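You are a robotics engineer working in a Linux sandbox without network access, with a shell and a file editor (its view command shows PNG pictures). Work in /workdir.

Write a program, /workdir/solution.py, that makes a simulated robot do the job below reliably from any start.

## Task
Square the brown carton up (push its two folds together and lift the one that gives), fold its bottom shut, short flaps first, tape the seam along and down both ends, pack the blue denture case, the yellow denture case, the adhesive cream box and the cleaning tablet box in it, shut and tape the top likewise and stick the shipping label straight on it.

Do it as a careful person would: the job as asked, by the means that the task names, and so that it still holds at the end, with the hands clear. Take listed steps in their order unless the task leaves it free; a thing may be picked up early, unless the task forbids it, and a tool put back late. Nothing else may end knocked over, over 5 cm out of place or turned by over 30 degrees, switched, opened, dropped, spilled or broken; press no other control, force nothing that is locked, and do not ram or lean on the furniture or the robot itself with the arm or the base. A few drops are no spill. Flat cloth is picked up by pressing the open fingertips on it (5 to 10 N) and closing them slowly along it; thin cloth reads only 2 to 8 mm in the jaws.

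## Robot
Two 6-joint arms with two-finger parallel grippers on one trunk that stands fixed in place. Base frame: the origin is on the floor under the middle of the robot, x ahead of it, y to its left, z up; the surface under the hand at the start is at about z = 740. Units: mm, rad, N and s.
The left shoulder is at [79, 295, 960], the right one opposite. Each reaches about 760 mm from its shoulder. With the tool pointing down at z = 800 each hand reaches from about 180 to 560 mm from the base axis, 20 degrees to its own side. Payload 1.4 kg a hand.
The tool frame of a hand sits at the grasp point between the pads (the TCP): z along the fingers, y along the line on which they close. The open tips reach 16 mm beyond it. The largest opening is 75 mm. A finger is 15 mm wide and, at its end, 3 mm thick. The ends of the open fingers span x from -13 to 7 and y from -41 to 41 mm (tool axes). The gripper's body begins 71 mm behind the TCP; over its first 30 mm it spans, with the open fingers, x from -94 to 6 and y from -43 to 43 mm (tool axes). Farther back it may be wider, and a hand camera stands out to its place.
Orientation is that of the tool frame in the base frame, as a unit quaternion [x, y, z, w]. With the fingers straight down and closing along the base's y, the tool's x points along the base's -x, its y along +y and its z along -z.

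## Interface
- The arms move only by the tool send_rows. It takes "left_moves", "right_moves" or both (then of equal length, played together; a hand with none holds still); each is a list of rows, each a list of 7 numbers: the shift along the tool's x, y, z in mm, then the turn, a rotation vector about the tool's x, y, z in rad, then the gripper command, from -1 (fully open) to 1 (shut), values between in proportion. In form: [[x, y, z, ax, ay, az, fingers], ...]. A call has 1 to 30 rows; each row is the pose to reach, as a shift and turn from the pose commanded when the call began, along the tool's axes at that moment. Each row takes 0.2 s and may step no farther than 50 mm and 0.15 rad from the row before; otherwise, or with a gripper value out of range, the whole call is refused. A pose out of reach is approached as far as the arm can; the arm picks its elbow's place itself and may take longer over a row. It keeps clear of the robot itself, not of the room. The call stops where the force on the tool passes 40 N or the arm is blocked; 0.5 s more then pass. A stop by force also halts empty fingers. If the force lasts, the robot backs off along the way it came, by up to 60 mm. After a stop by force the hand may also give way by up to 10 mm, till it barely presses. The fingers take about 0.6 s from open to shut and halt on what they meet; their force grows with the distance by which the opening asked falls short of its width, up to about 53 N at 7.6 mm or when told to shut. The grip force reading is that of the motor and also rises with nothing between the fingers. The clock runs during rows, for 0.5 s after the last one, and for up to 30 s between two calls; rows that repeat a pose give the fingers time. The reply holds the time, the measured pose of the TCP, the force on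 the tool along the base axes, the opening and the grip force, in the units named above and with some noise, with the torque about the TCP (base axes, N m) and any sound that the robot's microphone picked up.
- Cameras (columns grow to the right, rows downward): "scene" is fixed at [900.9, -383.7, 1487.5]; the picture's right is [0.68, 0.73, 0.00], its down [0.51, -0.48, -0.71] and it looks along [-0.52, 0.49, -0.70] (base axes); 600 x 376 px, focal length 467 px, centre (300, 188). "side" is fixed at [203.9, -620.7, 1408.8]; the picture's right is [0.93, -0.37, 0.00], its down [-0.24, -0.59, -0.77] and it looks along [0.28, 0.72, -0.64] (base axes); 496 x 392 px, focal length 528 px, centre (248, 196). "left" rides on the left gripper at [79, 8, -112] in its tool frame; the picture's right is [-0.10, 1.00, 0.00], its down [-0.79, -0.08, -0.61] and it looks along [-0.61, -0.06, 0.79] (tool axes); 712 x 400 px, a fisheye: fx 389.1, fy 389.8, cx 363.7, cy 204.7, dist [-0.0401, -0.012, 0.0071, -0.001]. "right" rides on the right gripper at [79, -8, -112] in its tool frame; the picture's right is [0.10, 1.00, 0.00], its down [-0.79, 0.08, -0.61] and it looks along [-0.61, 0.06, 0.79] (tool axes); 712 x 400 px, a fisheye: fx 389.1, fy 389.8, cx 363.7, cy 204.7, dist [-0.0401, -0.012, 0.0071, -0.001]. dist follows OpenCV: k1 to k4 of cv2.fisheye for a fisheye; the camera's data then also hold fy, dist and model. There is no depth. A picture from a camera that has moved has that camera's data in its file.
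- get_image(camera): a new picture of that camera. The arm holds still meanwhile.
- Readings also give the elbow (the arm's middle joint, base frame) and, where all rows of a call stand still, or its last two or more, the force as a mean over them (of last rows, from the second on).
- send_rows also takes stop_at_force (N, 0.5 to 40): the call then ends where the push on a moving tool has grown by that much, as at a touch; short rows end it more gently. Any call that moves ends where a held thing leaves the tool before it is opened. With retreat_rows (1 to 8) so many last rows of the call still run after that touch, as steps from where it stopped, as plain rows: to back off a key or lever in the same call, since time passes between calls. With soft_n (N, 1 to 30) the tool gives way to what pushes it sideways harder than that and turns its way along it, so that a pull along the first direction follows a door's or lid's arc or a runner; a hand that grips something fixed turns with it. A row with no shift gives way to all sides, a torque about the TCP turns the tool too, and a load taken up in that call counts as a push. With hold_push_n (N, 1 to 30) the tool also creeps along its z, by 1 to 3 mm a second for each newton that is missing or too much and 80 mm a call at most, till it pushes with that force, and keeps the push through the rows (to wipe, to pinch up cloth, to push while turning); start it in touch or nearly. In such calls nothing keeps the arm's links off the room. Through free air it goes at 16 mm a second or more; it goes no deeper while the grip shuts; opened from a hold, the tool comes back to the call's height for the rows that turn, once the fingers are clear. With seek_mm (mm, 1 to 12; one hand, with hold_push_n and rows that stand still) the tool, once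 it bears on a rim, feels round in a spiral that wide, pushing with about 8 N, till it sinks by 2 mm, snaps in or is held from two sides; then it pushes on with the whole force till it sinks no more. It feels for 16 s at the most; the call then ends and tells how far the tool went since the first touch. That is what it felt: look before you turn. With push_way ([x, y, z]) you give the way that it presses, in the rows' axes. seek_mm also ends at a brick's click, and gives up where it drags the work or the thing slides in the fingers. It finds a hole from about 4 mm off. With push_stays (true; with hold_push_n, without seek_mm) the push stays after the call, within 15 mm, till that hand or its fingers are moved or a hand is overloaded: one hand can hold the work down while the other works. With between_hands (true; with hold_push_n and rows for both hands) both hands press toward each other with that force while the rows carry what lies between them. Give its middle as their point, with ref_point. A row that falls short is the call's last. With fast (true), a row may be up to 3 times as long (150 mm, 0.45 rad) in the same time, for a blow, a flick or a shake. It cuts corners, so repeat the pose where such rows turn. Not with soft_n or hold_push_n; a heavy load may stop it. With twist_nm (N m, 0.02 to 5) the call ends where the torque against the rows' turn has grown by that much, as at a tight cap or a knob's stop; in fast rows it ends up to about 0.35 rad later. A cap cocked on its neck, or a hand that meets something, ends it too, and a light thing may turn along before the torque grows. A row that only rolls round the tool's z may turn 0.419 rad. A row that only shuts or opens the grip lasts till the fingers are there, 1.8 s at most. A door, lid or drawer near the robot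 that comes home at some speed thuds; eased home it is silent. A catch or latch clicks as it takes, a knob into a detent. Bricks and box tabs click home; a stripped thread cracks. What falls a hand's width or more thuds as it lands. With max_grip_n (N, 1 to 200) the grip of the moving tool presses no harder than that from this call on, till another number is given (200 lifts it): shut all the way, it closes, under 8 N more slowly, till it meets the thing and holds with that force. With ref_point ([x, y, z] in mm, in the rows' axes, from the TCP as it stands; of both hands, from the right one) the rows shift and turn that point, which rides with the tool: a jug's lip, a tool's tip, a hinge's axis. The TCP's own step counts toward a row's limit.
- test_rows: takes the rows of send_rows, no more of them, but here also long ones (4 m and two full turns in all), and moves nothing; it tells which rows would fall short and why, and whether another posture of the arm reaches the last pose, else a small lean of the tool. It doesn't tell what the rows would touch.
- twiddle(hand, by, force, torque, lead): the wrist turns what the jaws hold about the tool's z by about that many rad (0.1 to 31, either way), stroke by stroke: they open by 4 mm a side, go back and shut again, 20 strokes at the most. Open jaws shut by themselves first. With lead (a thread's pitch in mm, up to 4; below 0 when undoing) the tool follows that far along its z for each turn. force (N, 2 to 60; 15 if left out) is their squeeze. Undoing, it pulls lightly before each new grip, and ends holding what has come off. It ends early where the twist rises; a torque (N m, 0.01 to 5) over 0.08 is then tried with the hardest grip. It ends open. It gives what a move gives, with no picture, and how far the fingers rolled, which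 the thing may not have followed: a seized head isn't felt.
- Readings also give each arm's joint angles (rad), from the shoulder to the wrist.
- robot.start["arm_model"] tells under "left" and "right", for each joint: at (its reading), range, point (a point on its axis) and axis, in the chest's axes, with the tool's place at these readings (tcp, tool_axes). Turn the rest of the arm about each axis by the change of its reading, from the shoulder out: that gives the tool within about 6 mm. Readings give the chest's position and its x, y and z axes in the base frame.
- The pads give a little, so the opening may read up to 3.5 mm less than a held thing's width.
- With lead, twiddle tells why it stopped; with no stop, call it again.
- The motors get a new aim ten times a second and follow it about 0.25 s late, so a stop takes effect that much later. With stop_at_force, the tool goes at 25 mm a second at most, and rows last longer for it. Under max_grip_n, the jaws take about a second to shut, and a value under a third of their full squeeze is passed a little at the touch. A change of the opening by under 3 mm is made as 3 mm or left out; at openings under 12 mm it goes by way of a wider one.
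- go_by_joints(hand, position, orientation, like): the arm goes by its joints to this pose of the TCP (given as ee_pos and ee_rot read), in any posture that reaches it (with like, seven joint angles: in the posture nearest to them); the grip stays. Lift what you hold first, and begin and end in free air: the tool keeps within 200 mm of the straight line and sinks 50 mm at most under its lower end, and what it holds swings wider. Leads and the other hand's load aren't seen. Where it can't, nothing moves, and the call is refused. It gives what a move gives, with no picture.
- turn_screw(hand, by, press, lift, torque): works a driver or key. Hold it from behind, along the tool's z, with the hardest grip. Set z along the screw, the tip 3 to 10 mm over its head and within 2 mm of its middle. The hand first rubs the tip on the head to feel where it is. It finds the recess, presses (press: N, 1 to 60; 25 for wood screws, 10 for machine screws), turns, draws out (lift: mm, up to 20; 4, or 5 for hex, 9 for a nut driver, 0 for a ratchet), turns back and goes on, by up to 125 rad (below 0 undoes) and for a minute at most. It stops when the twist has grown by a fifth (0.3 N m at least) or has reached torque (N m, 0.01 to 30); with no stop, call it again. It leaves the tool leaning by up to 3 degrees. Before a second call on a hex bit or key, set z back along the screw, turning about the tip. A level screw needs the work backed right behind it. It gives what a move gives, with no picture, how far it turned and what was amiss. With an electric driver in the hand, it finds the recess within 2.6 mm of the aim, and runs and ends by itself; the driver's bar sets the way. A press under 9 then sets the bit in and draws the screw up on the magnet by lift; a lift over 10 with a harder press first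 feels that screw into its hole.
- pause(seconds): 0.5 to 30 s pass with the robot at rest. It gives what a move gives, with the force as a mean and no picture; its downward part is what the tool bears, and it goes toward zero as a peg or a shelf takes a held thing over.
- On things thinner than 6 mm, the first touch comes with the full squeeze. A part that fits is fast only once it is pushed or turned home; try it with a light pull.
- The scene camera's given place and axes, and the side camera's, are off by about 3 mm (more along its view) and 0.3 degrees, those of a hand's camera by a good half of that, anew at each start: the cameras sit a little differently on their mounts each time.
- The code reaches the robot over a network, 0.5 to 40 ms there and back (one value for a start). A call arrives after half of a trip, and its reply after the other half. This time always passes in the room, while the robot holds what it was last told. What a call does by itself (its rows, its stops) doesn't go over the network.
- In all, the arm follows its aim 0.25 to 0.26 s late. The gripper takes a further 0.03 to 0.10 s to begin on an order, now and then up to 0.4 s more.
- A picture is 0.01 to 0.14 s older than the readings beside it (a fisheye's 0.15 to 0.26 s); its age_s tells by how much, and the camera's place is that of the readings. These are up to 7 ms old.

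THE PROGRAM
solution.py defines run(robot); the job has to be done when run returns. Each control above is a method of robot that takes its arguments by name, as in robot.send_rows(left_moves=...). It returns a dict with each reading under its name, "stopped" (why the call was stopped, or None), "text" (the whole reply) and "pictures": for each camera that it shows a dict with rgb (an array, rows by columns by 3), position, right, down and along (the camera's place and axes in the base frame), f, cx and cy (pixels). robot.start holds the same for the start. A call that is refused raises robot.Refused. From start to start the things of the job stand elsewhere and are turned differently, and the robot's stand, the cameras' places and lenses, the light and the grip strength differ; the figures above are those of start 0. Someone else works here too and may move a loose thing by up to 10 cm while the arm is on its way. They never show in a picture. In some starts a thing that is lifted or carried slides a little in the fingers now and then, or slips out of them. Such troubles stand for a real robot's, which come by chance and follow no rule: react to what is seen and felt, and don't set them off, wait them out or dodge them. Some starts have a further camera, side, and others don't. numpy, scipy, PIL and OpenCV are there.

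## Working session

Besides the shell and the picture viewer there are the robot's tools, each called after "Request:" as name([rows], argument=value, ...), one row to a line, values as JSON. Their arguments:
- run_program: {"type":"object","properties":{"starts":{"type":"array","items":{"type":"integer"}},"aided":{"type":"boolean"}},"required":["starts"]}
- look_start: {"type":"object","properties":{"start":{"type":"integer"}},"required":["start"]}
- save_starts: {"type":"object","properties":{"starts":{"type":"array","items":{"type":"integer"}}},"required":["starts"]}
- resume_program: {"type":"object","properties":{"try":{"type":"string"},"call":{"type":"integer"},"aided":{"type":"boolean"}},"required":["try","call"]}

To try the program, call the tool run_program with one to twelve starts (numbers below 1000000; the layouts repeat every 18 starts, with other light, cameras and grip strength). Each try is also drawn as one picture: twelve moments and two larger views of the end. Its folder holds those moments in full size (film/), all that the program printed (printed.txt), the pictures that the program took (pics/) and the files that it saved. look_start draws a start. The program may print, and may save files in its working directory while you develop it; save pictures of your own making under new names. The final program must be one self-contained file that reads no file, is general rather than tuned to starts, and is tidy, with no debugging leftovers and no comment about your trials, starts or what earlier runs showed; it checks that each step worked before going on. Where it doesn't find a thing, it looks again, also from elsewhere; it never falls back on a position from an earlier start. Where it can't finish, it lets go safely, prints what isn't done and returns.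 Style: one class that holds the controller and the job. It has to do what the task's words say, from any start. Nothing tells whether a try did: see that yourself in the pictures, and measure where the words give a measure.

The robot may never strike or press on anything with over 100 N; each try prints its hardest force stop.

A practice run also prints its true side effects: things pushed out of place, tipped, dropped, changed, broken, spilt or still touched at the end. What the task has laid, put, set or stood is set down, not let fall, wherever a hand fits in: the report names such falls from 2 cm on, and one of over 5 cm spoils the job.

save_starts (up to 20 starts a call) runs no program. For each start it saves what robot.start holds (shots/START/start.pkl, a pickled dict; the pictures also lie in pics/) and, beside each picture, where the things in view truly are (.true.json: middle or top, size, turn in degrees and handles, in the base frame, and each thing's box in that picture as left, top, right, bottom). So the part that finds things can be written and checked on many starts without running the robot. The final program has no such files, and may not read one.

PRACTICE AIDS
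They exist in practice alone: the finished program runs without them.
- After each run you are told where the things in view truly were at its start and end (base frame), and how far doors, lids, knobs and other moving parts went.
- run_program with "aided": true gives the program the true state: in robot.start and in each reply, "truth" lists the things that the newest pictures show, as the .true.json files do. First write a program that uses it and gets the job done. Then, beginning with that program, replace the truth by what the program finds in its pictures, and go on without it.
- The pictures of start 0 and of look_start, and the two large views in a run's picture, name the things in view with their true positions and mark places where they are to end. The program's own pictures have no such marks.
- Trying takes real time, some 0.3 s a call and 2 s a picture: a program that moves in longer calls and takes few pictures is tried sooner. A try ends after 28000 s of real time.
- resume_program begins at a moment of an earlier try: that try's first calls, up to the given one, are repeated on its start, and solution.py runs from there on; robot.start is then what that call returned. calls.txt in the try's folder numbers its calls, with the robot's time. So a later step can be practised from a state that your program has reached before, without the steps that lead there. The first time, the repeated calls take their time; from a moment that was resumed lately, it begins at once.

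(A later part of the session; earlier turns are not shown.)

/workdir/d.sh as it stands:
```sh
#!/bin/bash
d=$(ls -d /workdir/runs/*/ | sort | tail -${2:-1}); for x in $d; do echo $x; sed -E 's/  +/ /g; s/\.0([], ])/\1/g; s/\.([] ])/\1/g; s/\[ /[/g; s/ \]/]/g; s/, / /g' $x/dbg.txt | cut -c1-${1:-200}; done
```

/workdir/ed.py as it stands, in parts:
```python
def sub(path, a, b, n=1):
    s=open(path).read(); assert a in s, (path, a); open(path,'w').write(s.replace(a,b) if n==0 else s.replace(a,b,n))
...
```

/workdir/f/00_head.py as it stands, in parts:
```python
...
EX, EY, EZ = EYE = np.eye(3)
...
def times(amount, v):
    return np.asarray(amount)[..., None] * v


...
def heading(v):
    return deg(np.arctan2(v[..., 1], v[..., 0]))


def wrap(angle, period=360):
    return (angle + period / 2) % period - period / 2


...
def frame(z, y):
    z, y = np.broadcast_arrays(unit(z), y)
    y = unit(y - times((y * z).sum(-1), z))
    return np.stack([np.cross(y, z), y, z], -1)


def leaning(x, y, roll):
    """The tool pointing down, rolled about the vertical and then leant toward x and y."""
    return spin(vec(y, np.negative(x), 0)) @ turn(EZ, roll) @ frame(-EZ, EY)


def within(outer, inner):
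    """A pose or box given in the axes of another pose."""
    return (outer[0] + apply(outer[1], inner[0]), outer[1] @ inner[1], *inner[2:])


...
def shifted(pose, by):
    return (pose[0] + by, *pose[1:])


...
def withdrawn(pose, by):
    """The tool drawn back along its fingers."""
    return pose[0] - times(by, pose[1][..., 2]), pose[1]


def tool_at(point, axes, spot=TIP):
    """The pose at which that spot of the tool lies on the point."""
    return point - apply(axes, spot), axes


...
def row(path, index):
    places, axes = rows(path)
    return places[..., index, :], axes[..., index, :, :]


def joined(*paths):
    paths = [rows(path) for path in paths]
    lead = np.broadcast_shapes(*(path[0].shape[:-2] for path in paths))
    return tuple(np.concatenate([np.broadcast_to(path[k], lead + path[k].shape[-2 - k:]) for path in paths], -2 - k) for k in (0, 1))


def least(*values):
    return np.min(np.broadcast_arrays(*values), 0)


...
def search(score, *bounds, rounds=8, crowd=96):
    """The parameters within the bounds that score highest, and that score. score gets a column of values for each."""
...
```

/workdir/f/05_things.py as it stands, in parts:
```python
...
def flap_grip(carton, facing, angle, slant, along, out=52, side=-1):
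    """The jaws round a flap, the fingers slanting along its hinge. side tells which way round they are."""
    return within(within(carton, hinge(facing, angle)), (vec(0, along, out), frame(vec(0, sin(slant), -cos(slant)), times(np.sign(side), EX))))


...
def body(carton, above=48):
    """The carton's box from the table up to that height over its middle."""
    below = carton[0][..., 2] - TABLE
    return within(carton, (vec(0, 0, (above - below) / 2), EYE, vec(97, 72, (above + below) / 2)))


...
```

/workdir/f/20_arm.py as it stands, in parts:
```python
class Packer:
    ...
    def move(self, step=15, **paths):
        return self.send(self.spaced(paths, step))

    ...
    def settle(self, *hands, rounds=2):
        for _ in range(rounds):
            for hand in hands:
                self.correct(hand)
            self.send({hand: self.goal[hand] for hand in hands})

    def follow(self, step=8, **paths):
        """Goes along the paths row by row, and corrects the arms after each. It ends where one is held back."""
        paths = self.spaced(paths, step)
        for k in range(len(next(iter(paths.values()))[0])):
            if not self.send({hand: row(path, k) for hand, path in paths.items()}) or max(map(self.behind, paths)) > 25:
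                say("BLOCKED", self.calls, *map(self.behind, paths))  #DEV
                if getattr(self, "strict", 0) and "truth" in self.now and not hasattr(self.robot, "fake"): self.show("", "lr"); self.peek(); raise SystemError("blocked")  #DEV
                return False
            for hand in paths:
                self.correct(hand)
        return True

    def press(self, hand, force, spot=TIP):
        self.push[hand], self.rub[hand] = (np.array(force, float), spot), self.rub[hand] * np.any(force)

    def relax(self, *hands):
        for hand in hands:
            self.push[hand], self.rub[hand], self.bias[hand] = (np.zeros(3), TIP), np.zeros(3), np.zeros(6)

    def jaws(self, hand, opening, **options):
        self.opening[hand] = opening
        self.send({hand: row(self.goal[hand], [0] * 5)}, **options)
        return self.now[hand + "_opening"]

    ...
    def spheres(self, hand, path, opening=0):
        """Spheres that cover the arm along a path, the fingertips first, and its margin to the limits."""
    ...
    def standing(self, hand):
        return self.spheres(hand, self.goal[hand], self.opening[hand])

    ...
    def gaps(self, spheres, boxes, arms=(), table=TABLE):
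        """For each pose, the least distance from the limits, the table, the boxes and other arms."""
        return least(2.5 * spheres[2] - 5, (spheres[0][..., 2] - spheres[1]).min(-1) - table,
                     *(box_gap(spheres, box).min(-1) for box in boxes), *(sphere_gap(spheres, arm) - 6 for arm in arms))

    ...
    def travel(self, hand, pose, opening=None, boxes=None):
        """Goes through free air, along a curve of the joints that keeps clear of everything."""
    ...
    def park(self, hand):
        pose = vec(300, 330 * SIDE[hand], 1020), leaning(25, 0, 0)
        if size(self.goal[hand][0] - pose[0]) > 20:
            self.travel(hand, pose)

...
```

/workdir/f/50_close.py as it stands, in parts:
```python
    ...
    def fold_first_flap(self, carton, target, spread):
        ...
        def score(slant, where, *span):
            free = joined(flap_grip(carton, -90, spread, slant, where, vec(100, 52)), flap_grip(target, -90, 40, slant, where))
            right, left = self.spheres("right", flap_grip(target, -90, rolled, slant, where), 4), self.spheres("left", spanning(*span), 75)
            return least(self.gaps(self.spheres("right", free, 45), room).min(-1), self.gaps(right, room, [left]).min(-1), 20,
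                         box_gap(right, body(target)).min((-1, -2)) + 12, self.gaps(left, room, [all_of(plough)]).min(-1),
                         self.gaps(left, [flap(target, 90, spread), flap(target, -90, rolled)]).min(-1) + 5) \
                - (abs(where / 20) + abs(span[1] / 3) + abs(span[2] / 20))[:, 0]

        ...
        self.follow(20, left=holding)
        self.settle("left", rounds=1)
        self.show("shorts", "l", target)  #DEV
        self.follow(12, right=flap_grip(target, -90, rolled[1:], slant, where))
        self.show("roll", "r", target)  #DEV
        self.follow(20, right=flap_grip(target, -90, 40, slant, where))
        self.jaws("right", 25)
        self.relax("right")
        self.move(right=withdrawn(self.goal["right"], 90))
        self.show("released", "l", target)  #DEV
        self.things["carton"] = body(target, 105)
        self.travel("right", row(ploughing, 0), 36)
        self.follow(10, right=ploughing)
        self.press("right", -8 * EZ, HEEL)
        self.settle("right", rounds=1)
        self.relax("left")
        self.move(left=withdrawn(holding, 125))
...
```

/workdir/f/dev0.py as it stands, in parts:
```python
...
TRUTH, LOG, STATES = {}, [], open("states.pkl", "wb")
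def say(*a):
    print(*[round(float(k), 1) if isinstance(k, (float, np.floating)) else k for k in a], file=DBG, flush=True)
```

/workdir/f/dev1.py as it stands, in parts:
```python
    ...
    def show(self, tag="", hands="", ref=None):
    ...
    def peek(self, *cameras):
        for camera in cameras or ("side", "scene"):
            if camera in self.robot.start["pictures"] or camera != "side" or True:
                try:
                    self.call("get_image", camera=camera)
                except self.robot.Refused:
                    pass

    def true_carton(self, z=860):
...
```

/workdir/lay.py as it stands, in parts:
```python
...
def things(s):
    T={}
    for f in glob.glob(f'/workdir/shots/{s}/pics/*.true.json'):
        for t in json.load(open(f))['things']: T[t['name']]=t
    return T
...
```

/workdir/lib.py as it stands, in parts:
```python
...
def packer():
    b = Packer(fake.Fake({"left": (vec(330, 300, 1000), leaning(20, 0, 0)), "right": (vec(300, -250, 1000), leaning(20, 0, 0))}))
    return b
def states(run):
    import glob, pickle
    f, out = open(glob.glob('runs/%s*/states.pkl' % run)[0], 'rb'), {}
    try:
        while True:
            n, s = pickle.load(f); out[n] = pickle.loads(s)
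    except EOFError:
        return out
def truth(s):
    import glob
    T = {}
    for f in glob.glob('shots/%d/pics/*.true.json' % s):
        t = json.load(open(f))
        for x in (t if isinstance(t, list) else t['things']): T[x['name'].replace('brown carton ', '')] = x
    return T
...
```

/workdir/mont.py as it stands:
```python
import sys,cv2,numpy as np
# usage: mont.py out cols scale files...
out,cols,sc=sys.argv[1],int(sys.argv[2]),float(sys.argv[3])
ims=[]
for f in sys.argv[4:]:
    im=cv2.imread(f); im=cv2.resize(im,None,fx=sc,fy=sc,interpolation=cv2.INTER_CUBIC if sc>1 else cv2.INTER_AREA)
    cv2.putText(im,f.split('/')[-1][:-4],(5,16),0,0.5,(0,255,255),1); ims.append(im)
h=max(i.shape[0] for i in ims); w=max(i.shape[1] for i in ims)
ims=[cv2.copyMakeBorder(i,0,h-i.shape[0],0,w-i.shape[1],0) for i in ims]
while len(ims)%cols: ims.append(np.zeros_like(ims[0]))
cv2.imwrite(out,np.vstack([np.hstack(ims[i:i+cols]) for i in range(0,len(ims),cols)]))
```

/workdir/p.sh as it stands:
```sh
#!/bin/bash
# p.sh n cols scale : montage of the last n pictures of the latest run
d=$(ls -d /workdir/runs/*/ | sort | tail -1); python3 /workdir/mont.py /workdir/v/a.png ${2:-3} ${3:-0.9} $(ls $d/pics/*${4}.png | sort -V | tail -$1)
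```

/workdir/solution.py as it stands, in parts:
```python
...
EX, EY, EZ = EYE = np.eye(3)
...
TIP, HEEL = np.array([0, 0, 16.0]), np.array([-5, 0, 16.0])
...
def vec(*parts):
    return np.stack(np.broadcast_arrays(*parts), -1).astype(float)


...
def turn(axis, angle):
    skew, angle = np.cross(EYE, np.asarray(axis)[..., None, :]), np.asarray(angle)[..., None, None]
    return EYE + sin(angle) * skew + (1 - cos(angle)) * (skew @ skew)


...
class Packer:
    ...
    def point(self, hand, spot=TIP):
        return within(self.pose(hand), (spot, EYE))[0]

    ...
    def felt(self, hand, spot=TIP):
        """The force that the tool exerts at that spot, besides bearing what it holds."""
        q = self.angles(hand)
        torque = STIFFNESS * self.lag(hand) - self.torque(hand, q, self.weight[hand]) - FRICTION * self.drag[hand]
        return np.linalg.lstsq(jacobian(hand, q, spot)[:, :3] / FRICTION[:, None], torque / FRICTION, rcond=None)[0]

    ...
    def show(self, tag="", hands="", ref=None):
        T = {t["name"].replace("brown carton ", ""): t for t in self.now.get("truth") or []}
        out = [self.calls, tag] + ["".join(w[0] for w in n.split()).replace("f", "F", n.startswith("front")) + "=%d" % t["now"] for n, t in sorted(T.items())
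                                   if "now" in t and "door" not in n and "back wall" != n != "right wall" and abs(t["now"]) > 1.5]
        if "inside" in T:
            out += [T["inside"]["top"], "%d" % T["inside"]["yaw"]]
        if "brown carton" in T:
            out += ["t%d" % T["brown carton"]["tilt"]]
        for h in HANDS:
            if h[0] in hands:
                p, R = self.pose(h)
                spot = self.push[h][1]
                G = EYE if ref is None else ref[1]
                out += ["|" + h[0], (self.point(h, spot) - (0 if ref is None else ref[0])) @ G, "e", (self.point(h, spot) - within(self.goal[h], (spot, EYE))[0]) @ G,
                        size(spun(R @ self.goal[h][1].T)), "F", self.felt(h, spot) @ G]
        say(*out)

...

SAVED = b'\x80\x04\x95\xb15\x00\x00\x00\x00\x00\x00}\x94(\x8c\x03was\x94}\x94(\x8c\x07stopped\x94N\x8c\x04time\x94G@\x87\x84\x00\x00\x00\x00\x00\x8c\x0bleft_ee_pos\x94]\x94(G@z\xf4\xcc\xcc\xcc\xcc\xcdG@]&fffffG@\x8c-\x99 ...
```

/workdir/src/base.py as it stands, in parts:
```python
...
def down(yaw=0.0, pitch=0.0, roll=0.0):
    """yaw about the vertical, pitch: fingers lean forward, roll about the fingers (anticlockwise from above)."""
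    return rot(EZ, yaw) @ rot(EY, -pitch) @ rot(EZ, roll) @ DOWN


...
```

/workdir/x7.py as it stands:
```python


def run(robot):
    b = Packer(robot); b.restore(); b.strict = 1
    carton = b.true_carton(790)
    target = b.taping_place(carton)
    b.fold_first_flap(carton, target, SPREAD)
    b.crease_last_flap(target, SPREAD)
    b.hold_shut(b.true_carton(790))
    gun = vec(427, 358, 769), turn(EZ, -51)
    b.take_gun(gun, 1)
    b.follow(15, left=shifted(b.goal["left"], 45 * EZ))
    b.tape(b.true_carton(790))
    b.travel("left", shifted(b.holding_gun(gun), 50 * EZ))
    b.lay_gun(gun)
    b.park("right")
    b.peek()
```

```bash
cd /workdir && cat > e.sh <<'EOF'
#!/bin/bash
/workdir/d.sh ${1:-250} ${2:-1} | sed -E 's/ [a-zA-Z]bf=(90|89)//g; s/ lw=87//; s/ \[[0-9 ]*748\] [0-9]* t90//; s/ t90//'
EOF
chmod +x e.sh; ./e.sh
```

```text
/workdir/runs/073_start5/
station [-6.9 -63.1 27.4] [391.5 46.6 790] 1.0
long [72 -62.1 -29.8 4.7 26.2] 8.3
600 gripped btf=-15 Ftf=-15 ltf=72 rtf=74 |r [-47.7 -83.1 91.1] e [-0.8 -0.9 -2.3] 0.5 F [-2.5 -0.3 0.5]
603 set btf=-15 Ftf=-15 ltf=72 rtf=74 |r [-47.8 -83.8 90.6] e [-1 -1.6 -2.8] 0.4 F [2 -0.9 -1.4]
612 shorts btf=-15 Ftf=-15 ltf=93 rtf=98 |l [-0.2 24.8 43.4] e [-0.2 -1.5 -0.6] 0.5 F [-0.6 -1.3 -1]
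630 roll btf=55 Ftf=-15 ltf=94 rtf=98 [389 49 749] 27 t89 |r [-45.9 -29.4 74.8] e [0.9 1.1 1.2] 0.2 F [-1.6 0.6 1.6]
TEXT 635 right hand out of reach approached as far as the arm can: row 6 (row 6: the arm would meet the robot's body; short by 13 mm and 0 rad)
636 released btf=25 Ftf=-15 ltf=92 rtf=97 |l [-1.3 19.2 44.7] e [-1.3 -7.1 0.7] 1.4 F [-0.4 0.4 0.1]
651 pressed btf=90 Ftf=-17 ltf=90 rtf=90 |r [56.4 -8.8 48] e [1.4 1.2 1] 1.4 F [0.1 -0.9 -13.6]
second [1.1 -2.3 33.8 3 -4.8] 17.5
655 push -19 btf=90 Ftf=-17 ltf=90 rtf=90 |l [56.8 93.4 99.8] e [1.8 1.1 -1.8] 0.8 F [0.1 0.2 0.6] |r [54.8 -9.4 47.2] e [-0.2 0.6 0.2] 1.4 F [0.1 -1.2 -16.6]
658 push 10 btf=90 Ftf=-17 ltf=90 rtf=90 |l [55.6 43.9 103.8] e [0.6 -18.1 -1.8] 3.9 F [0.2 0.3 0.7] |r [54.9 -9.2 47.1] e [-0.1 0.8 0.1] 1.4 F [0.3 -1.5 -16.6]
661 push 41 btf=90 Ftf=-17 ltf=90 rtf=90 |l [54.7 29.8 83.1] e [-0.3 -4.1 -10.3] 0.6 F [-0 0.6 -0.6] |r [55.5 -10.4 47.4] e [0.5 -0.4 0.4] 1.4 F [0.1 -1.5 -16.7]
664 push 72 btf=90 Ftf=-17 ltf=90 rtf=90 |l [54.1 19.4 58.7] e [-0.9 3.7 -10] 1.3 F [-0 0.4 -0.2] |r [55.5 -10.4 47.4] e [0.5 -0.4 0.4] 1.4 F [-0 -1.3 -16.6]
667 creased btf=52 Ftf=-17 ltf=84 rtf=88 |r [54.1 -12.9 118.8] e [-0.9 -0.8 -5.3] 0.6 F [0.1 -0.2 0.3]
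682 hold btf=90 Ftf=-17 ltf=90 rtf=98 |r [36.7 11.5 35.4] e [6.7 -4.5 -10.6] 15.3 F [-6.2 -2.7 -6.6]
gun width 21.9
travel left -20 [15 38 31 25 1 -7 -49]
BLOCKED 699 149.1
699 tape btf=90 Ftf=2 ltf=90 rtf=99 |l [-1.8 116.6 16.8] e [133.2 116.6 -53.2] 34.4 F [-15.9 -0.1 15.4]
BLOCKED 700 136.1
700 tape btf=90 Ftf=4 ltf=90 rtf=99 [464 -3 748] 51 |l [-0.7 102.7 12.3] e [130.8 102.7 -37.7] 33.1 F [-12.3 -3.2 8.3]
BLOCKED 701 130.2
701 tape btf=90 Ftf=6 ltf=90 rtf=99 [466 -4 748] 51 |l [10 98.4 13.2] e [137.8 98.4 -26.8] 32.7 F [-5.2 -7.2 -0]
BLOCKED 702 123.2
702 tape btf=90 Ftf=5 ltf=90 rtf=99 [467 -6 748] 51 |l [12.6 94.5 13.3] e [131 94.5 -28.7] 31.1 F [-3.5 -8.7 -2.2]
BLOCKED 703 119.3
703 tape btf=90 Ftf=5 ltf=90 rtf=99 [467 -6 748] 50 |l [3.2 90.3 9.2] e [115.2 90.3 -36.8] 28.9 F [-8.5 -5.6 2.2]
BLOCKED 704 127.1
704 tape btf=90 Ftf=2 ltf=90 rtf=99 [467 -6 748] 50 |l [2 98.1 12.7] e [112 98.1 -53.3] 29.1 F [-11.6 -1.5 9.2]
BLOCKED 705 115.2
705 tape btf=90 ltf=90 rtf=99 [467 -6 748] 50 |l [4.2 96.2 10.8] e [92.2 96.2 -57.2] 25.8 F [-7.7 -4.7 4.9]
BLOCKED 706 109.3
706 tape btf=90 ltf=90 rtf=99 [467 -6 748] 50 |l [0.7 95.3 9.2] e [85.7 95.3 -52.8] 25.3 F [-5.5 -5.8 -2.4]
BLOCKED 707 104.1
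707 tape btf=90 ltf=90 rtf=100 [467 -6 748] 50 |l [-2.5 89.9 5.8] e [73.5 89.9 -56.2] 23.3 F [-5.3 -4 -0.4]
BLOCKED 709 56.0
709 tape btf=58 Ftf=4 ltf=87 rtf=88 [479 -26 748] 37 |l [-73 48.4 9.9] e [-3 48.4 -49.9] 9.9 F [0 2.2 0.9]
BLOCKED 714 40.5
714 tape btf=90 Ftf=5 ltf=89 rtf=89 [472 -16 749] 46 t91 |l [-71.4 36.7 21] e [-13.4 36.7 -35.2] 7.2 F [1 -3.8 -0.8]
BLOCKED 715 38.1
715 tape btf=90 Ftf=7 ltf=90 rtf=90 [473 -16 749] 46 t91 |l [-72.2 34.3 22.8] e [-26.7 34.3 -30] 8 F [1.6 -5.2 -2.1]
BLOCKED 716 42.6
716 tape btf=90 Ftf=7 ltf=90 rtf=90 [473 -16 750] 46 t92 |l [-73.8 32.4 24.9] e [-40.7 32.4 -23.3] 9.4 F [2.3 -2.9 0]
BLOCKED 717 48.9
717 tape btf=90 Ftf=7 ltf=90 rtf=90 [473 -16 749] 46 t91 |l [-94.3 31.1 33.3] e [-67.1 31.1 -12.6] 13.2 F [0.2 -5.2 -3.9]
BLOCKED 718 57.0
718 tape btf=90 Ftf=7 ltf=90 rtf=90 [472 -16 749] 46 t91 |l [-98.5 31.7 35.1] e [-77 31.7 -6.9] 14.9 F [1.3 -3.6 -2.7]
BLOCKED 719 65.0
719 tape btf=90 Ftf=7 ltf=90 rtf=90 [473 -16 749] 46 t91 |l [-97.8 32 36] e [-85.1 32 -2.4] 16.1 F [2.7 -1.5 -1.1]
TEXT 720 stopped in row 14 (left hand): the force on the tool passed its limit at 40 N (the readings are from after the stop) (hand on the other arm); the commanded pose is now the measured one
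```

```bash
cd /workdir && ls -l --time-style=full-iso runs/072_start5 runs/073_start5 solution.py | cut -c30-; cat > t_x.py <<'EOF'
from lib import *
st = states('073'); ref = vec(391.5,46.6,790), turn(EZ, 27.4); b = packer()
for n in range(630, 668):
    T = {t['name'].replace('brown carton ', ''): t for t in st[n]['was'].get('truth') or []}
    vars(b).update(st[n]); b.now = st[n]['was']
    print(n, *[(k[:7], ((vec(*T[k]['centre']) - ref[0]) @ ref[1]).round(), T[k].get('now')) for k in ('back wall', 'front top flap', 'back top flap') if k in T], 'L', ((b.point('left') - ref[0]) @ ref[1]).round(), 'R', ((b.point('right', HEEL) - ref[0]) @ ref[1]).round(), (b.felt('right', HEEL) @ ref[1]).round())
EOF
python3 t_x.py | sed -E "s/array//g; s/[(),']//g; s/\.([] ])/\1/g; s/  +/ /g"
```

```text
5 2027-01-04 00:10:06.643704632 +0000 solution.py



064 1970-01-01 00:00:00.000000000 +0000 calls.txt
051 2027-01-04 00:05:25.515691192 +0000 dbg.txt
096 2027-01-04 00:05:55.403692621 +0000 film
358 1970-01-01 00:00:00.000000000 +0000 film.png
096 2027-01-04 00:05:26.210044526 +0000 pics
  0 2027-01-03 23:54:58.105785269 +0000 printed.txt
840 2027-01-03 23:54:57.838735361 +0000 solution.py
292 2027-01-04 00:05:26.215691225 +0000 states.pkl



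971 1970-01-01 00:00:00.000000000 +0000 calls.txt
212 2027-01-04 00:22:36.995740503 +0000 dbg.txt
096 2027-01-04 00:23:50.495744017 +0000 film
058 1970-01-01 00:00:00.000000000 +0000 film.png
096 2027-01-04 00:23:30.424408799 +0000 pics
  0 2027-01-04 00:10:19.030191721 +0000 printed.txt
395 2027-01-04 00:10:18.733662099 +0000 solution.py
749 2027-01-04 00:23:30.431743058 +0000 states.pkl
630 back wa [ 5 -67 3] 92.7 front t [-2 87 82] -15.3 back to [ 5 -37 70] 55.4 L [ 0 21 44] R [-44 -25 77] [-2 1 2]
631 back wa [ 5 -68 1] 92.7 front t [-1 86 82] -15.3 back to [ 5 -40 72] 51.0 L [ 0 20 44] R [-44 -29 80] [-2 1 1]
632 back wa [ 4 -68 1] 92.7 front t [-2 85 82] -15.3 back to [ 4 -42 74] 44.9 L [-0 20 44] R [-45 -33 84] [-3 1 1]
633 back wa [ 2 -68 1] 92.7 front t [-3 85 82] -15.3 back to [ 3 -46 76] 39.6 L [-1 19 45] R [-46 -36 86] [-3 0 1]
634 back wa [ 2 -68 0] 92.7 front t [-3 84 82] -15.3 back to [ 3 -50 79] 29.6 L [-1 19 45] R [-47 -38 87] [-2 0 1]
635 back wa [ 2 -69 0] 92.7 front t [-3 84 82] -15.3 back to [ 2 -54 80] 25.6 L [-1 19 45] R [-103 -25 101] [-36 6 5]
636 back wa [ 2 -69 0] 92.7 front t [-3 84 82] -15.3 back to [ 2 -54 80] 25.6 L [-1 19 45] R [-104 -25 101] [ 2 -0 -0]
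637 back wa [ 37 -90 0] 92.7 front t [-10 60 81] -20.3 back to [ 34 -78 82] 19.4 L [10 9 49] R [ 60 -80 107] [-1 1 -0]
638 back wa [ 37 -90 0] 92.7 front t [-10 60 81] -20.3 back to [ 33 -78 82] 19.4 L [10 9 49] R [ 61 -79 107] [-1 1 -0]
639 back wa [ 36 -89 0] 92.7 front t [-11 60 82] -20.1 back to [ 32 -74 80] 26.8 L [10 9 49] R [ 52 -72 95] [-1 1 -0]
640 back wa [ 36 -87 4] 92.7 front t [-12 63 82] -18.1 back to [ 31 -67 82] 30.4 L [ 8 12 47] R [ 52 -63 98] [ 0 2 -1]
641 back wa [ 39 -83 4] 92.7 front t [-13 66 82] -18.0 back to [ 32 -60 80] 35.7 L [ 7 14 47] R [ 54 -53 95] [ 0 2 -1]
642 back wa [ 44 -75 0] 92.7 front t [-14 68 82] -19.0 back to [ 37 -55 76] 39.9 L [ 6 16 46] R [ 57 -46 89] [ 0 2 -1]
643 back wa [ 45 -75 0] 92.7 front t [-14 69 82] -18.9 back to [ 37 -52 74] 43.0 L [ 6 16 46] R [ 56 -42 87] [ 1 3 -2]
644 back wa [ 47 -68 0] 92.7 front t [-17 72 82] -18.0 back to [ 38 -44 72] 48.5 L [ 5 18 45] R [ 56 -33 84] [ 0 4 -3]
645 back wa [ 50 -64 0] 92.7 front t [-19 75 82] -17.4 back to [ 38 -37 69] 53.3 L [ 3 20 44] R [ 56 -25 80] [ 1 4 -4]
646 back wa [ 50 -63 0] 92.7 front t [-19 76 82] -17.4 back to [ 37 -34 65] 61.3 L [ 3 20 44] R [ 55 -21 74] [ 1 4 -5]
647 back wa [ 50 -63 0] 92.7 front t [-19 76 82] -17.4 back to [ 36 -32 59] 71.4 L [ 3 21 44] R [ 53 -18 66] [ 3 5 -6]
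648 back wa [ 50 -63 0] 92.7 front t [-19 76 82] -17.4 back to [ 36 -30 48] 90.0 L [ 3 21 44] R [ 54 -10 50] [ 2 3 -5]
649 back wa [ 50 -63 0] 92.7 front t [-19 76 82] -17.5 back to [ 36 -30 48] 90.5 L [ 3 21 44] R [56 2 49] [ 1 0 -4]
650 back wa [ 50 -63 0] 92.7 front t [-19 76 82] -17.5 back to [ 36 -30 48] 90.5 L [ 3 21 44] R [ 58 -10 47] [ -0 -1 -13]
651 back wa [ 50 -63 0] 92.7 front t [-19 76 82] -17.4 back to [ 36 -30 48] 90.3 L [ 9 90 149] R [56 -9 48] [ 0 -1 -14]
652 back wa [ 50 -63 0] 92.7 front t [-22 81 80] -27.5 back to [ 36 -30 48] 90.3 L [ 28 120 111] R [56 -9 48] [ -0 -1 -13]
653 back wa [ 50 -63 0] 92.7 front t [-20 77 81] -21.5 back to [ 36 -30 48] 90.3 L [ 48 110 95] R [55 -9 47] [ 0 -1 -16]
654 back wa [ 50 -63 0] 92.7 front t [-19 76 82] -17.3 back to [ 36 -30 48] 90.3 L [ 59 102 94] R [55 -8 47] [ 0 -1 -16]
655 back wa [ 50 -63 0] 92.7 front t [-19 76 82] -17.3 back to [ 36 -30 48] 90.3 L [ 57 93 100] R [55 -9 47] [ 0 -1 -17]
656 back wa [ 50 -63 0] 92.7 front t [-19 76 82] -17.3 back to [ 36 -30 48] 90.3 L [ 56 77 106] R [55 -9 47] [ -0 -1 -16]
657 back wa [ 50 -63 0] 92.7 front t [-19 76 82] -17.3 back to [ 36 -30 48] 90.3 L [ 58 50 110] R [55 -9 47] [ -0 -2 -16]
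658 back wa [ 50 -63 0] 92.7 front t [-19 76 82] -17.3 back to [ 36 -30 48] 90.3 L [ 56 44 104] R [55 -9 47] [ 0 -1 -17]
659 back wa [ 50 -63 0] 92.7 front t [-19 76 82] -17.3 back to [ 36 -30 48] 90.3 L [55 37 98] R [55 -9 47] [ 0 -2 -17]
660 back wa [ 50 -63 0] 92.7 front t [-19 76 82] -17.3 back to [ 36 -30 48] 90.3 L [56 31 91] R [ 55 -10 47] [ 0 -2 -17]
661 back wa [ 50 -63 0] 92.7 front t [-19 76 82] -17.3 back to [ 36 -30 48] 90.3 L [55 30 83] R [ 55 -10 47] [ 0 -2 -17]
662 back wa [ 50 -63 0] 92.7 front t [-19 76 82] -17.3 back to [ 36 -30 48] 90.3 L [52 25 77] R [ 55 -11 47] [ 0 -1 -17]
663 back wa [ 50 -63 0] 92.7 front t [-19 76 82] -17.3 back to [ 36 -30 48] 90.3 L [56 21 68] R [ 55 -11 47] [ 0 -1 -17]
664 back wa [ 50 -63 0] 92.7 front t [-19 76 82] -17.3 back to [ 36 -30 48] 90.3 L [54 19 59] R [ 55 -10 47] [ -0 -1 -17]
665 back wa [ 50 -63 0] 92.7 front t [-19 76 82] -17.3 back to [ 36 -30 48] 90.3 L [54 19 59] R [ 55 -10 47] [ -0 -1 -17]
666 back wa [ 50 -63 0] 92.7 front t [-19 76 82] -17.3 back to [ 36 -30 55] 79.3 L [ 55 73 104] R [ 53 -15 60] [ 1 1 -2]
667 back wa [ 50 -63 0] 92.7 front t [-19 76 82] -17.3 back to [ 39 -38 70] 52.2 L [ 53 78 152] R [ 54 -17 116] [ 0 -0 0]
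```

```bash
cd /workdir && for d in runs/034* runs/05[4-9]* runs/06* runs/07*; do a=$(stat -c %Y $d/solution.py); b=$(stat -c %Y $d/dbg.txt); c=$(stat -c %Y $d/film); echo $d $(date -d @$a +%H:%M:%S) run $((b-a)) film $((c-b)) calls $(wc -l < $d/calls.txt) pics $(ls $d/pics/*.png 2>/dev/null | wc -l) $(tail -1 $d/calls.txt | cut -c1-40); done; head -5 runs/072_start5/calls.txt | cut -c1-150; ps aux --sort=-%cpu | head -5 | cut -c1-200; nproc
```

```text
runs/034_start0 15:40:58 run 109 film -1798990967 calls 135 pics 0 135 186.4 s get_image
runs/034_start5 15:40:58 run 139 film -1798990997 calls 136 pics 0 136 194.7 s get_image
runs/034_start9 15:40:59 run 113 film -1798990972 calls 136 pics 0 136 193.2 s get_image
runs/054_start5 22:17:17 run 83 film 42 calls 300 pics 4 300 403.0 s get_image
runs/055_start5 22:19:55 run 196 film 44 calls 364 pics 9 364 446.4 s get_image
runs/056_start5 22:26:53 run 300 film 29 calls 447 pics 8 447 545.0 s get_image
runs/057_start5 22:32:55 run 235 film 43 calls 465 pics 7 465 576.7 s get_image
runs/058_start5 22:38:10 run 167 film 19 calls 582 pics 18 582 660.2 s send_rows
runs/059_start5 22:41:48 run 58 film 19 calls 467 pics 0 467 562.3 s send_rows
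runs/060_start5 22:43:44 run 140 film 24 calls 579 pics 6 579 670.8 s send_rows
runs/061_start5 22:47:24 run 1 film 58 calls 386 pics 3 386 469.8 s get_image
runs/062_start5 22:49:08 run 102 film 27 calls 453 pics 7 453 545.2 s get_image
runs/063_start5 22:52:04 run 66 film 24 calls 423 pics 7 423 510.4 s get_image
runs/064_start5 22:54:00 run 218 film 23 calls 540 pics 21 540 611.7 s get_image
runs/065_start5 22:58:40 run 182 film 25 calls 513 pics 29 513 589.7 s get_image
runs/066_start5 23:04:12 run 584 film 29 calls 788 pics 67 788 817.2 s send_rows
runs/067_start5 23:14:49 run 105 film 24 calls 452 pics 11 452 536.5 s get_image
runs/068_start5 23:29:55 run 406 film 42 calls 598 pics 33 598 737.6 s get_image
runs/069_start5 23:37:59 run 272 film 28 calls 595 pics 35 595 738.7 s get_image
runs/070_start5 23:43:50 run 242 film 23 calls 600 pics 35 600 748.0 s get_image
runs/071_start5 23:48:41 run 247 film 20 calls 602 pics 35 602 748.8 s get_image
runs/072_start5 23:54:57 run 628 film 30 calls 783 pics 39 783 957.7 s get_image
runs/073_start5 00:10:18 run 738 film 74 calls 734 pics 8 734 921.9 s get_image
1 3.6 s send_rows
2 4.7 s send_rows
3 6.6 s send_rows
4 8.5 s send_rows
5 9.4 s send_rows
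USER       PID %CPU %MEM    VSZ   RSS TTY      STAT START   TIME COMMAND
agent     5324  6.0  0.0   5728  3000 ?        S    00:24   0:00 bash /dev/fd/3
root         1  0.2  0.3  65424 13140 ?        S<Ll Jan03   0:29 /process_api --firecracker-init --addr 0.0.0.0:2024 --max-ws-buffer-size 32768 --block-local-connections --log-vsock-port 5002 --contro
root       405  0.1  0.0      0     0 ?        I    Jan03   0:25 [kdamond.0]
2stat: cannot statx 'runs/034_start0/film': No such file or directory
stat: cannot statx 'runs/034_start5/film': No such file or directory
stat: cannot statx 'runs/034_start9/film': No such file or directory
```

```bash
cd /workdir && python3 - <<'EOF'
from ed import *
sub('f/50_close.py', 'self.move(right=withdrawn(self.goal["right"], 90))', 'self.move(right=flap_grip(target, -90, 35, slant, where, 115))')
sub('f/50_close.py', 'flap_grip(target, -90, 40, slant, where))\n            right', 'flap_grip(target, -90, vec(40, 35), slant, where, vec(52, 115)))\n            right')
sub('f/20_arm.py', 'not hasattr(self.robot, "fake")', 'type(self.robot).__name__ != "Fake"')
EOF
cat >> f/05_things.py <<'EOF'


def label_grip(label, pitch, yaw, side, back=0):
    """The jaws above and below the label's near end. The label's x points to its far end."""
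    return within(label, tool_at(vec(-41 - back, 0, 0), turn(EY, pitch) @ turn(EZ, yaw) @ frame(EX, times(np.sign(side), EZ))))
EOF
cat > f/80_label.py <<'EOF'

    # The label

    def stick_label(self, label, carton):
        """The right hand peels the label off by its free end and lays it on the carton; the left rubs it down."""
        room, spot = self.room("feeder", "carton"), within(carton, (vec(0, 0, 50), EYE))

        def taking(pitch, yaw, side):
            return joined(label_grip(label, pitch, yaw, side, vec(45, 0)), label_grip(shifted(label, times(vec(25, 110), EZ)), pitch + 15, yaw, side, vec(-5, -30)))

        def laying(pitch, yaw, side):
            return label_grip(shifted(spot, times(vec(120, 70, 25, 8), EZ)), pitch, yaw, side, vec(-70, -45, -8, 0))

        def score(low, steep, *way):
            arm = self.spheres("right", taking(low, *way), 24)
            return least(self.gaps(arm, room + [body(carton)]).min(-1), self.gaps(self.spheres("right", laying(steep, *way)), room).min(-1), 20) \
                - (low / 5 + abs(steep - 35) / 5 + abs(way[0]) / 6)[:, 0]

        (low, steep, *way), best = search(score, (0, 45), (30, 50), (-50, 50), (-1, 1))
        say("label", vec(low, steep, *way), best)  #DEV
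        self.things["carton"] = body(carton)
        self.park("left")
        path = taking(low, *way)
        self.travel("right", row(path, 0), 24)
        self.settle("right")
        self.peek("right")  #DEV
        self.follow(12, right=row(path, 1))
        self.jaws("right", 0)
        self.lab("gripped", label)  #DEV
        self.move(6, right=row(path, 2))
        self.lab("peeling", label)  #DEV
        self.move(6, right=row(path, 3))
        self.lab("peeled", label)  #DEV
        path = laying(steep, *way)
        self.travel("right", row(path, 0))
        self.settle("right")
        self.lab("over", spot)  #DEV
        for k in 1, 2, 3:
            self.follow(15, right=row(path, k))
            self.lab("laying", spot)  #DEV
        still = [self.standing("right")]

        def rubbing(x, y, roll, along=vec(45, 0), up=0):
            return within(spot, tool_at(vec(along, 0, up), leaning(x, y, roll)))

        def score(*lean):
            return least(self.gaps(self.spheres("left", rubbing(*lean), 40), room, still).min(-1), 25) - abs(lean[0] / 3)[:, 0]

        lean, best = max((search(score, (-25, 25), (0, 0), (roll - 1, roll + 1), rounds=2) for roll in (0, 180)), key=lambda found: found[1])
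        say("rub", lean, best)  #DEV
        self.travel("left", rubbing(*lean, 45, 30), 40)
        for along in 45, 20, -5, -30, -50:
            if along == -5:
                self.jaws("right", 10)
                self.move(5, right=label_grip(shifted(spot, 8 * EZ), steep, *way, 50))
                self.lab("let go", spot)  #DEV
                self.move(right=withdrawn(self.goal["right"], 60))
                self.park("right")
            self.move(left=rubbing(*lean, along, 15))
            self.settle("left", rounds=1)
            self.move(5, left=rubbing(*lean, along, -1))
            self.press("left", -6 * EZ)
            self.settle("left", rounds=1)
            self.show("dab", "l", spot)  #DEV
            self.relax("left")
            self.move(left=rubbing(*lean, along, 15))
        self.park("left")
        self.lab("done", spot)  #DEV
EOF
cat >> f/dev1.py <<'EOF'

    def lab(self, tag, ref):
        self.peek("side", "right")
        t = TRUTH.get("shipping label")
        if t: say("   label", (vec(*t["centre"]) - ref[0]) @ ref[1], wrap(t["yaw"] - heading(ref[1][:, 0]), 90), {k: v for k, v in t.items() if k in ("tilt", "foot_top_z", "size")})
        self.show(tag, "r", ref)
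EOF
cat >> x7.py <<'EOF'
    b.stick_label((vec(530, -160, 815), turn(EZ, 4)), b.true_carton(790))
EOF
./m.sh x7.py 072 591; time python3 fake.py 341 47 39 790 2>&1 | grep -v -E "BLOCKED|tape|push" | tail -32 | cut -c1-170
```

```text
station [ -6.9 -63.1  27.4] [391.5  46.6 790. ] 1.0
long [ 71.1 -61.7 -31.1   4.4  24. ] 7.9
travel right -16 [ -9.  73. 131. 119.  71.  32.   3.]
second [ 1.1 -2.3 33.8  3.  -4.8] 17.5
gun width 20.0
travel left -33 [-8. 63. 28. 32. 43. 27. 19.]
label [26.5 35.  -0.   0.1] 14.7
   label [0. 0. 0.] 0.0 {'size': [76.0, 114.0, 0.0], 'tilt': 0, 'foot_top_z': [814.0, 816.0]}
   label [0. 0. 0.] 0.0 {'size': [76.0, 114.0, 0.0], 'tilt': 0, 'foot_top_z': [814.0, 816.0]}
   label [0. 0. 0.] 0.0 {'size': [76.0, 114.0, 0.0], 'tilt': 0, 'foot_top_z': [814.0, 816.0]}
   label [  16.6 -279.8  -25. ] -35.0 {'size': [76.0, 114.0, 0.0], 'tilt': 0, 'foot_top_z': [814.0, 816.0]}
   label [  16.6 -279.8  -25. ] -35.0 {'size': [76.0, 114.0, 0.0], 'tilt': 0, 'foot_top_z': [814.0, 816.0]}
   label [  16.6 -279.8  -25. ] -35.0 {'size': [76.0, 114.0, 0.0], 'tilt': 0, 'foot_top_z': [814.0, 816.0]}
   label [  16.6 -279.8  -25. ] -35.0 {'size': [76.0, 114.0, 0.0], 'tilt': 0, 'foot_top_z': [814.0, 816.0]}
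rub [-7.   0.  -0.4] 22.7
   label [  16.6 -279.8  -25. ] -35.0 {'size': [76.0, 114.0, 0.0], 'tilt': 0, 'foot_top_z': [814.0, 816.0]}
   label [  16.6 -279.8  -25. ] -35.0 {'size': [76.0, 114.0, 0.0], 'tilt': 0, 'foot_top_z': [814.0, 816.0]}
10 s
real	0m10.032s
user	0m8.559s
sys	0m1.672s
```

Request:
resume_program(try="072_start5", call=591, aided=true)

```text
start 5: the program crashed; ended at 829 s after 64 calls; force stops 0; side effects: pk carton back top is still touched; pk carton front top is still touched; picture: runs/074_start5/film.png
truly, at the start (base frame, mm): blue denture case middle [568.0, 219.0, 758.0], turned -82.0 degrees; brown carton inside top [348.0, 178.0, 813.0], turned -86.0 degrees; yellow denture case middle [569.0, 84.0, 758.0], turned 11.0 degrees; adhesive cream box middle [366.0, -171.0, 752.0], turned 144.0 degrees; cleaning tablet box middle [573.0, -31.0, 757.0], turned -102.0 degrees; shipping label middle [530.0, -160.0, 815.0], turned -86.0 degrees; brown carton left bottom flap middle [308.0, 200.0, 748.0], turned to 0.0 degrees (shut 90.0, open 0.0); brown carton left wall middle [388.0, 206.0, 748.0], turned to 2.0 degrees (shut 90.0, open 0.0); brown carton front bottom flap middle [306.0, 175.0, 742.0], turned to 0.0 degrees (shut 90.0, open 0.0); brown carton left top flap middle [468.0, 211.0, 748.0], turned to 0.0 degrees (shut 90.0, open 0.0); brown carton front top flap middle [474.0, 187.0, 742.0], turned to 0.0 degrees (shut 90.0, open 0.0); brown carton back bottom flap middle [316.0, 35.0, 751.0], turned to 0.0 degrees (shut 90.0, open 0.0); brown carton back wall middle [400.0, 41.0, 751.0], turned to 178.0 degrees (shut 90.0, open 0.0); red tape gun middle [418.0, 395.0, 769.0], turned 9.0 degrees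; brown carton right bottom flap middle [322.0, 10.0, 744.0], turned to -0.0 degrees (shut 90.0, open 0.0); brown carton right wall middle [402.0, 16.0, 744.0], turned to 2.0 degrees (shut 90.0, open 0.0)
truly, at the end (base frame, mm): brown carton middle [338.0, 121.0, 790.0], turned 30.0 degrees; blue denture case middle [417.0, 102.0, 765.0], turned 118.0 degrees; yellow denture case middle [376.0, 25.0, 765.0], turned 37.0 degrees; adhesive cream box middle [370.0, 59.0, 794.0], turned 117.0 degrees; cleaning tablet box middle [327.0, 74.0, 764.0], turned -143.0 degrees; shipping label middle [530.0, -160.0, 815.0], turned -86.0 degrees; brown carton right top flap middle [430.0, 90.0, 833.0], turned to 91.6 degrees (shut 90.0, open 0.0); brown carton back top flap middle [397.0, 31.0, 838.0], turned to 90.4 degrees (shut 90.0, open 0.0); brown carton front top flap middle [328.0, 137.0, 869.0], turned to -31.1 degrees (shut 90.0, open 0.0); brown carton right wall middle [460.0, 109.0, 790.0], turned to 87.2 degrees (shut 90.0, open 0.0); brown carton back wall middle [415.0, 0.0, 790.0], turned to 92.8 degrees (shut 90.0, open 0.0); brown carton right bottom flap middle [430.0, 90.0, 745.0], turned to 89.7 degrees (shut 90.0, open 0.0); brown carton left top flap middle [323.0, 31.0, 834.0], turned to 90.4 degrees (shut 90.0, open 0.0); brown carton front bottom flap middle [355.0, 90.0, 742.0], turned to 90.0 degrees (shut 90.0, open 0.0); brown carton left bottom flap middle [323.0, 31.0, 745.0], turned to 89.7 degrees (shut 90.0, open 0.0); brown carton left wall middle [293.0, 12.0, 790.0], turned to 87.2 degrees (shut 90.0, open 0.0)
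truly, parts that move: brown carton left bottom flap turns from 90 (shut) to 0 (open) degrees: 0 at the start, 0 to 89.8 on the way, 89.7 at the end; brown carton left wall turns from 90 (shut) to 0 (open) degrees: 2 at the start, 2 to 87.3 on the way, 87.2 at the end; brown carton front bottom flap turns from 90 (shut) to 0 (open) degrees: 0 at the start, 0 to 90.1 on the way, 90 at the end; brown carton left top flap turns from 90 (shut) to 0 (open) degrees: 0 at the start, 0 to 95.7 on the way, 90.4 at the end; brown carton front top flap turns from 90 (shut) to 0 (open) degrees: 0 at the start, -31.1 to 0 on the way, -31.1 at the end; brown carton back bottom flap turns from 90 (shut) to 0 (open) degrees: 0 at the start, 0 to 90.1 on the way, 90 at the end; brown carton back wall turns from 90 (shut) to 0 (open) degrees: 178 at the start, 92.7 to 178 on the way, 92.8 at the end; brown carton right bottom flap turns from 90 (shut) to 0 (open) degrees: -0 at the start, -0 to 89.8 on the way, 89.7 at the end
Traceback (most recent call last):
  File "solution.py", line 1122, in run
    b.crease_last_flap(target, SPREAD)
    ~~~~~~~~~~~~~~~~~~^^^^^^^^^^^^^^^^
  File "solution.py", line 796, in crease_last_flap
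    self.follow(20, left=row(path, k), right=self.goal["right"])
    ~~~~~~~~~~~^^^^^^^^^^^^^^^^^^^^^^^^^^^^^^^^^^^^^^^^^^^^^^^^^
  File "solution.py", line 472, in follow
    if getattr(self, "strict", 0) and "truth" in self.now and type(self.robot).__name__ != "Fake": self.show("", "lr"); self.peek(); raise SystemError("blocked")  #DEV
                                                                                                                                     ^^^^^^^^^^^^^^^^^^^^^^^^^^^^
SystemError: blocked
```

```bash
cd /workdir && ./e.sh | sed -E "s/'size.*'tilt'//; s/'foot_top_z'://"
```

```text
/workdir/runs/074_start5/
station [-6.9 -63.1 27.4] [391.5 46.6 790] 1.0
long [72 -62.1 -29.8 4.7 26.2] 8.3
600 gripped btf=-14 Ftf=-15 ltf=72 rtf=74 |r [-46.8 -82.8 91.7] e [-0 -0.6 -1.8] 0.1 F [-3.1 -0.2 0.9]
603 set btf=-15 Ftf=-15 ltf=72 rtf=74 |r [-47.4 -82.6 91.3] e [-0.6 -0.4 -2.2] 0.5 F [3.1 -0.6 -2.2]
612 shorts btf=-15 Ftf=-15 ltf=95 rtf=101 |l [0 26.1 41] e [0 -0.2 -3] 0.5 F [-1.1 -0.6 0.2]
630 roll btf=55 Ftf=-15 ltf=95 rtf=100 [388 48 749] 27 t89 |r [-46.5 -29.9 74.1] e [0.4 0.6 0.4] 0.3 F [-2 -0.5 1.4]
635 released btf=25 Ftf=-15 ltf=94 rtf=99 |l [-2.4 20.7 42.3] e [-2.4 -5.5 -1.7] 0.8 F [-0.7 0.7 1.1]
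651 pressed btf=90 Ftf=-15 ltf=91 rtf=93 |r [56.7 12 47] e [1.7 22 0] 2.2 F [1.7 -0.6 -17.8]
second [1.1 -2.3 33.8 3 -4.8] 17.5
BLOCKED 653 34.2 21.5
653 btf=90 Ftf=-31 ltf=90 rtf=91 |l [359.5 173.4 898.3] e [-30.4 4.3 17.8] 5.8 F [3.8 -1.8 -9.6] |r [436.2 83 836.4] e [-8.7 20 -0.6] 1.8 F [2 0.5 -20.7]
```

```bash
cd /workdir && sed -i "s/states('073')/states('074')/; s/range(630, 668)/range(634, 654)/" t_x.py; python3 t_x.py | sed -E "s/array//g; s/[(),']//g; s/\.([] ])/\1/g; s/  +/ /g"; ./p.sh 2 2 1.3
```

```text
634 back wa [ 2 -68 0] 92.7 front t [-3 84 82] -15.3 back to [ 3 -52 79] 28.6 L [-2 21 42] R [-46 -41 88] [-3 0 1]
635 back wa [ 2 -68 0] 92.7 front t [-3 84 82] -15.3 back to [ 3 -53 80] 25.9 L [-2 21 42] R [-50 -14 126] [0 1 2]
636 back wa [ -4 -65 0] 92.7 front t [-6 87 82] -15.3 back to [ -3 -51 80] 25.3 L [ 8 6 49] R [ 83 -219 279] [ 0 -1 -0]
637 back wa [ -4 -65 0] 92.7 front t [-7 87 82] -15.3 back to [ -3 -51 80] 25.3 L [ 8 6 49] R [ 58 -79 106] [-1 -0 0]
638 back wa [ -4 -65 0] 92.7 front t [-7 87 82] -15.3 back to [ -3 -51 80] 25.3 L [ 8 6 49] R [ 58 -79 106] [-1 -0 0]
639 back wa [ -4 -65 0] 92.7 front t [-7 87 82] -15.3 back to [ -3 -51 80] 25.3 L [ 8 6 49] R [ 51 -68 94] [0 0 0]
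640 back wa [ -4 -65 0] 92.7 front t [-7 87 82] -15.3 back to [ -3 -51 80] 25.3 L [ 8 6 49] R [ 54 -59 97] [ 0 -0 0]
641 back wa [ -4 -65 0] 92.7 front t [-7 87 82] -15.3 back to [ -3 -50 80] 25.7 L [ 8 6 49] R [ 55 -53 91] [-0 0 0]
642 back wa [ -4 -65 0] 92.7 front t [-7 87 82] -15.3 back to [ -3 -48 79] 29.5 L [ 8 6 49] R [ 56 -50 90] [ 0 2 -1]
643 back wa [ -3 -62 0] 92.7 front t [-10 91 82] -15.3 back to [ -3 -43 78] 31.9 L [ 6 9 47] R [ 56 -42 88] [ 1 3 -2]
644 back wa [ -2 -58 0] 92.8 front t [-13 95 82] -15.3 back to [ -3 -37 77] 35.8 L [ 6 12 46] R [ 56 -33 86] [ 1 3 -3]
645 back wa [ 0 -55 0] 92.8 front t [-15 98 82] -15.3 back to [ -1 -32 75] 41.1 L [ 6 15 45] R [ 56 -25 83] [ 1 3 -3]
646 back wa [ -0 -54 0] 92.8 front t [-15 98 82] -15.3 back to [ -1 -29 74] 44.0 L [ 6 16 45] R [ 56 -22 81] [ 3 4 -6]
647 back wa [ -1 -53 0] 92.8 front t [-14 100 82] -15.3 back to [ -2 -27 72] 48.1 L [ 6 20 44] R [ 55 -19 77] [ 4 6 -9]
648 back wa [ -1 -53 0] 92.8 front t [-13 100 82] -15.3 back to [ -2 -24 68] 55.6 L [ 6 24 42] R [ 55 -15 72] [ 5 8 -13]
649 back wa [ -1 -52 0] 92.8 front t [-14 100 82] -15.3 back to [ -2 -16 48] 90.4 L [ 6 29 40] R [55 -5 48] [ 4 6 -12]
650 back wa [ -1 -52 0] 92.8 front t [-14 100 82] -15.3 back to [ -2 -16 48] 90.4 L [ 6 28 40] R [56 13 47] [ 2 -1 -18]
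651 back wa [ -1 -52 0] 92.8 front t [-14 100 82] -15.3 back to [ -2 -16 48] 90.5 L [ 8 90 150] R [57 12 47] [ 2 -1 -18]
652 back wa [ -1 -52 0] 92.8 front t [-15 109 79] -30.7 back to [ -2 -16 48] 90.4 L [ 30 128 109] R [57 12 47] [ 2 -1 -18]
653 back wa [ -1 -52 0] 92.8 front t [-15 109 79] -31.1 back to [ -2 -16 48] 90.4 L [ 30 127 108] R [56 12 46] [ 2 -0 -21]
```

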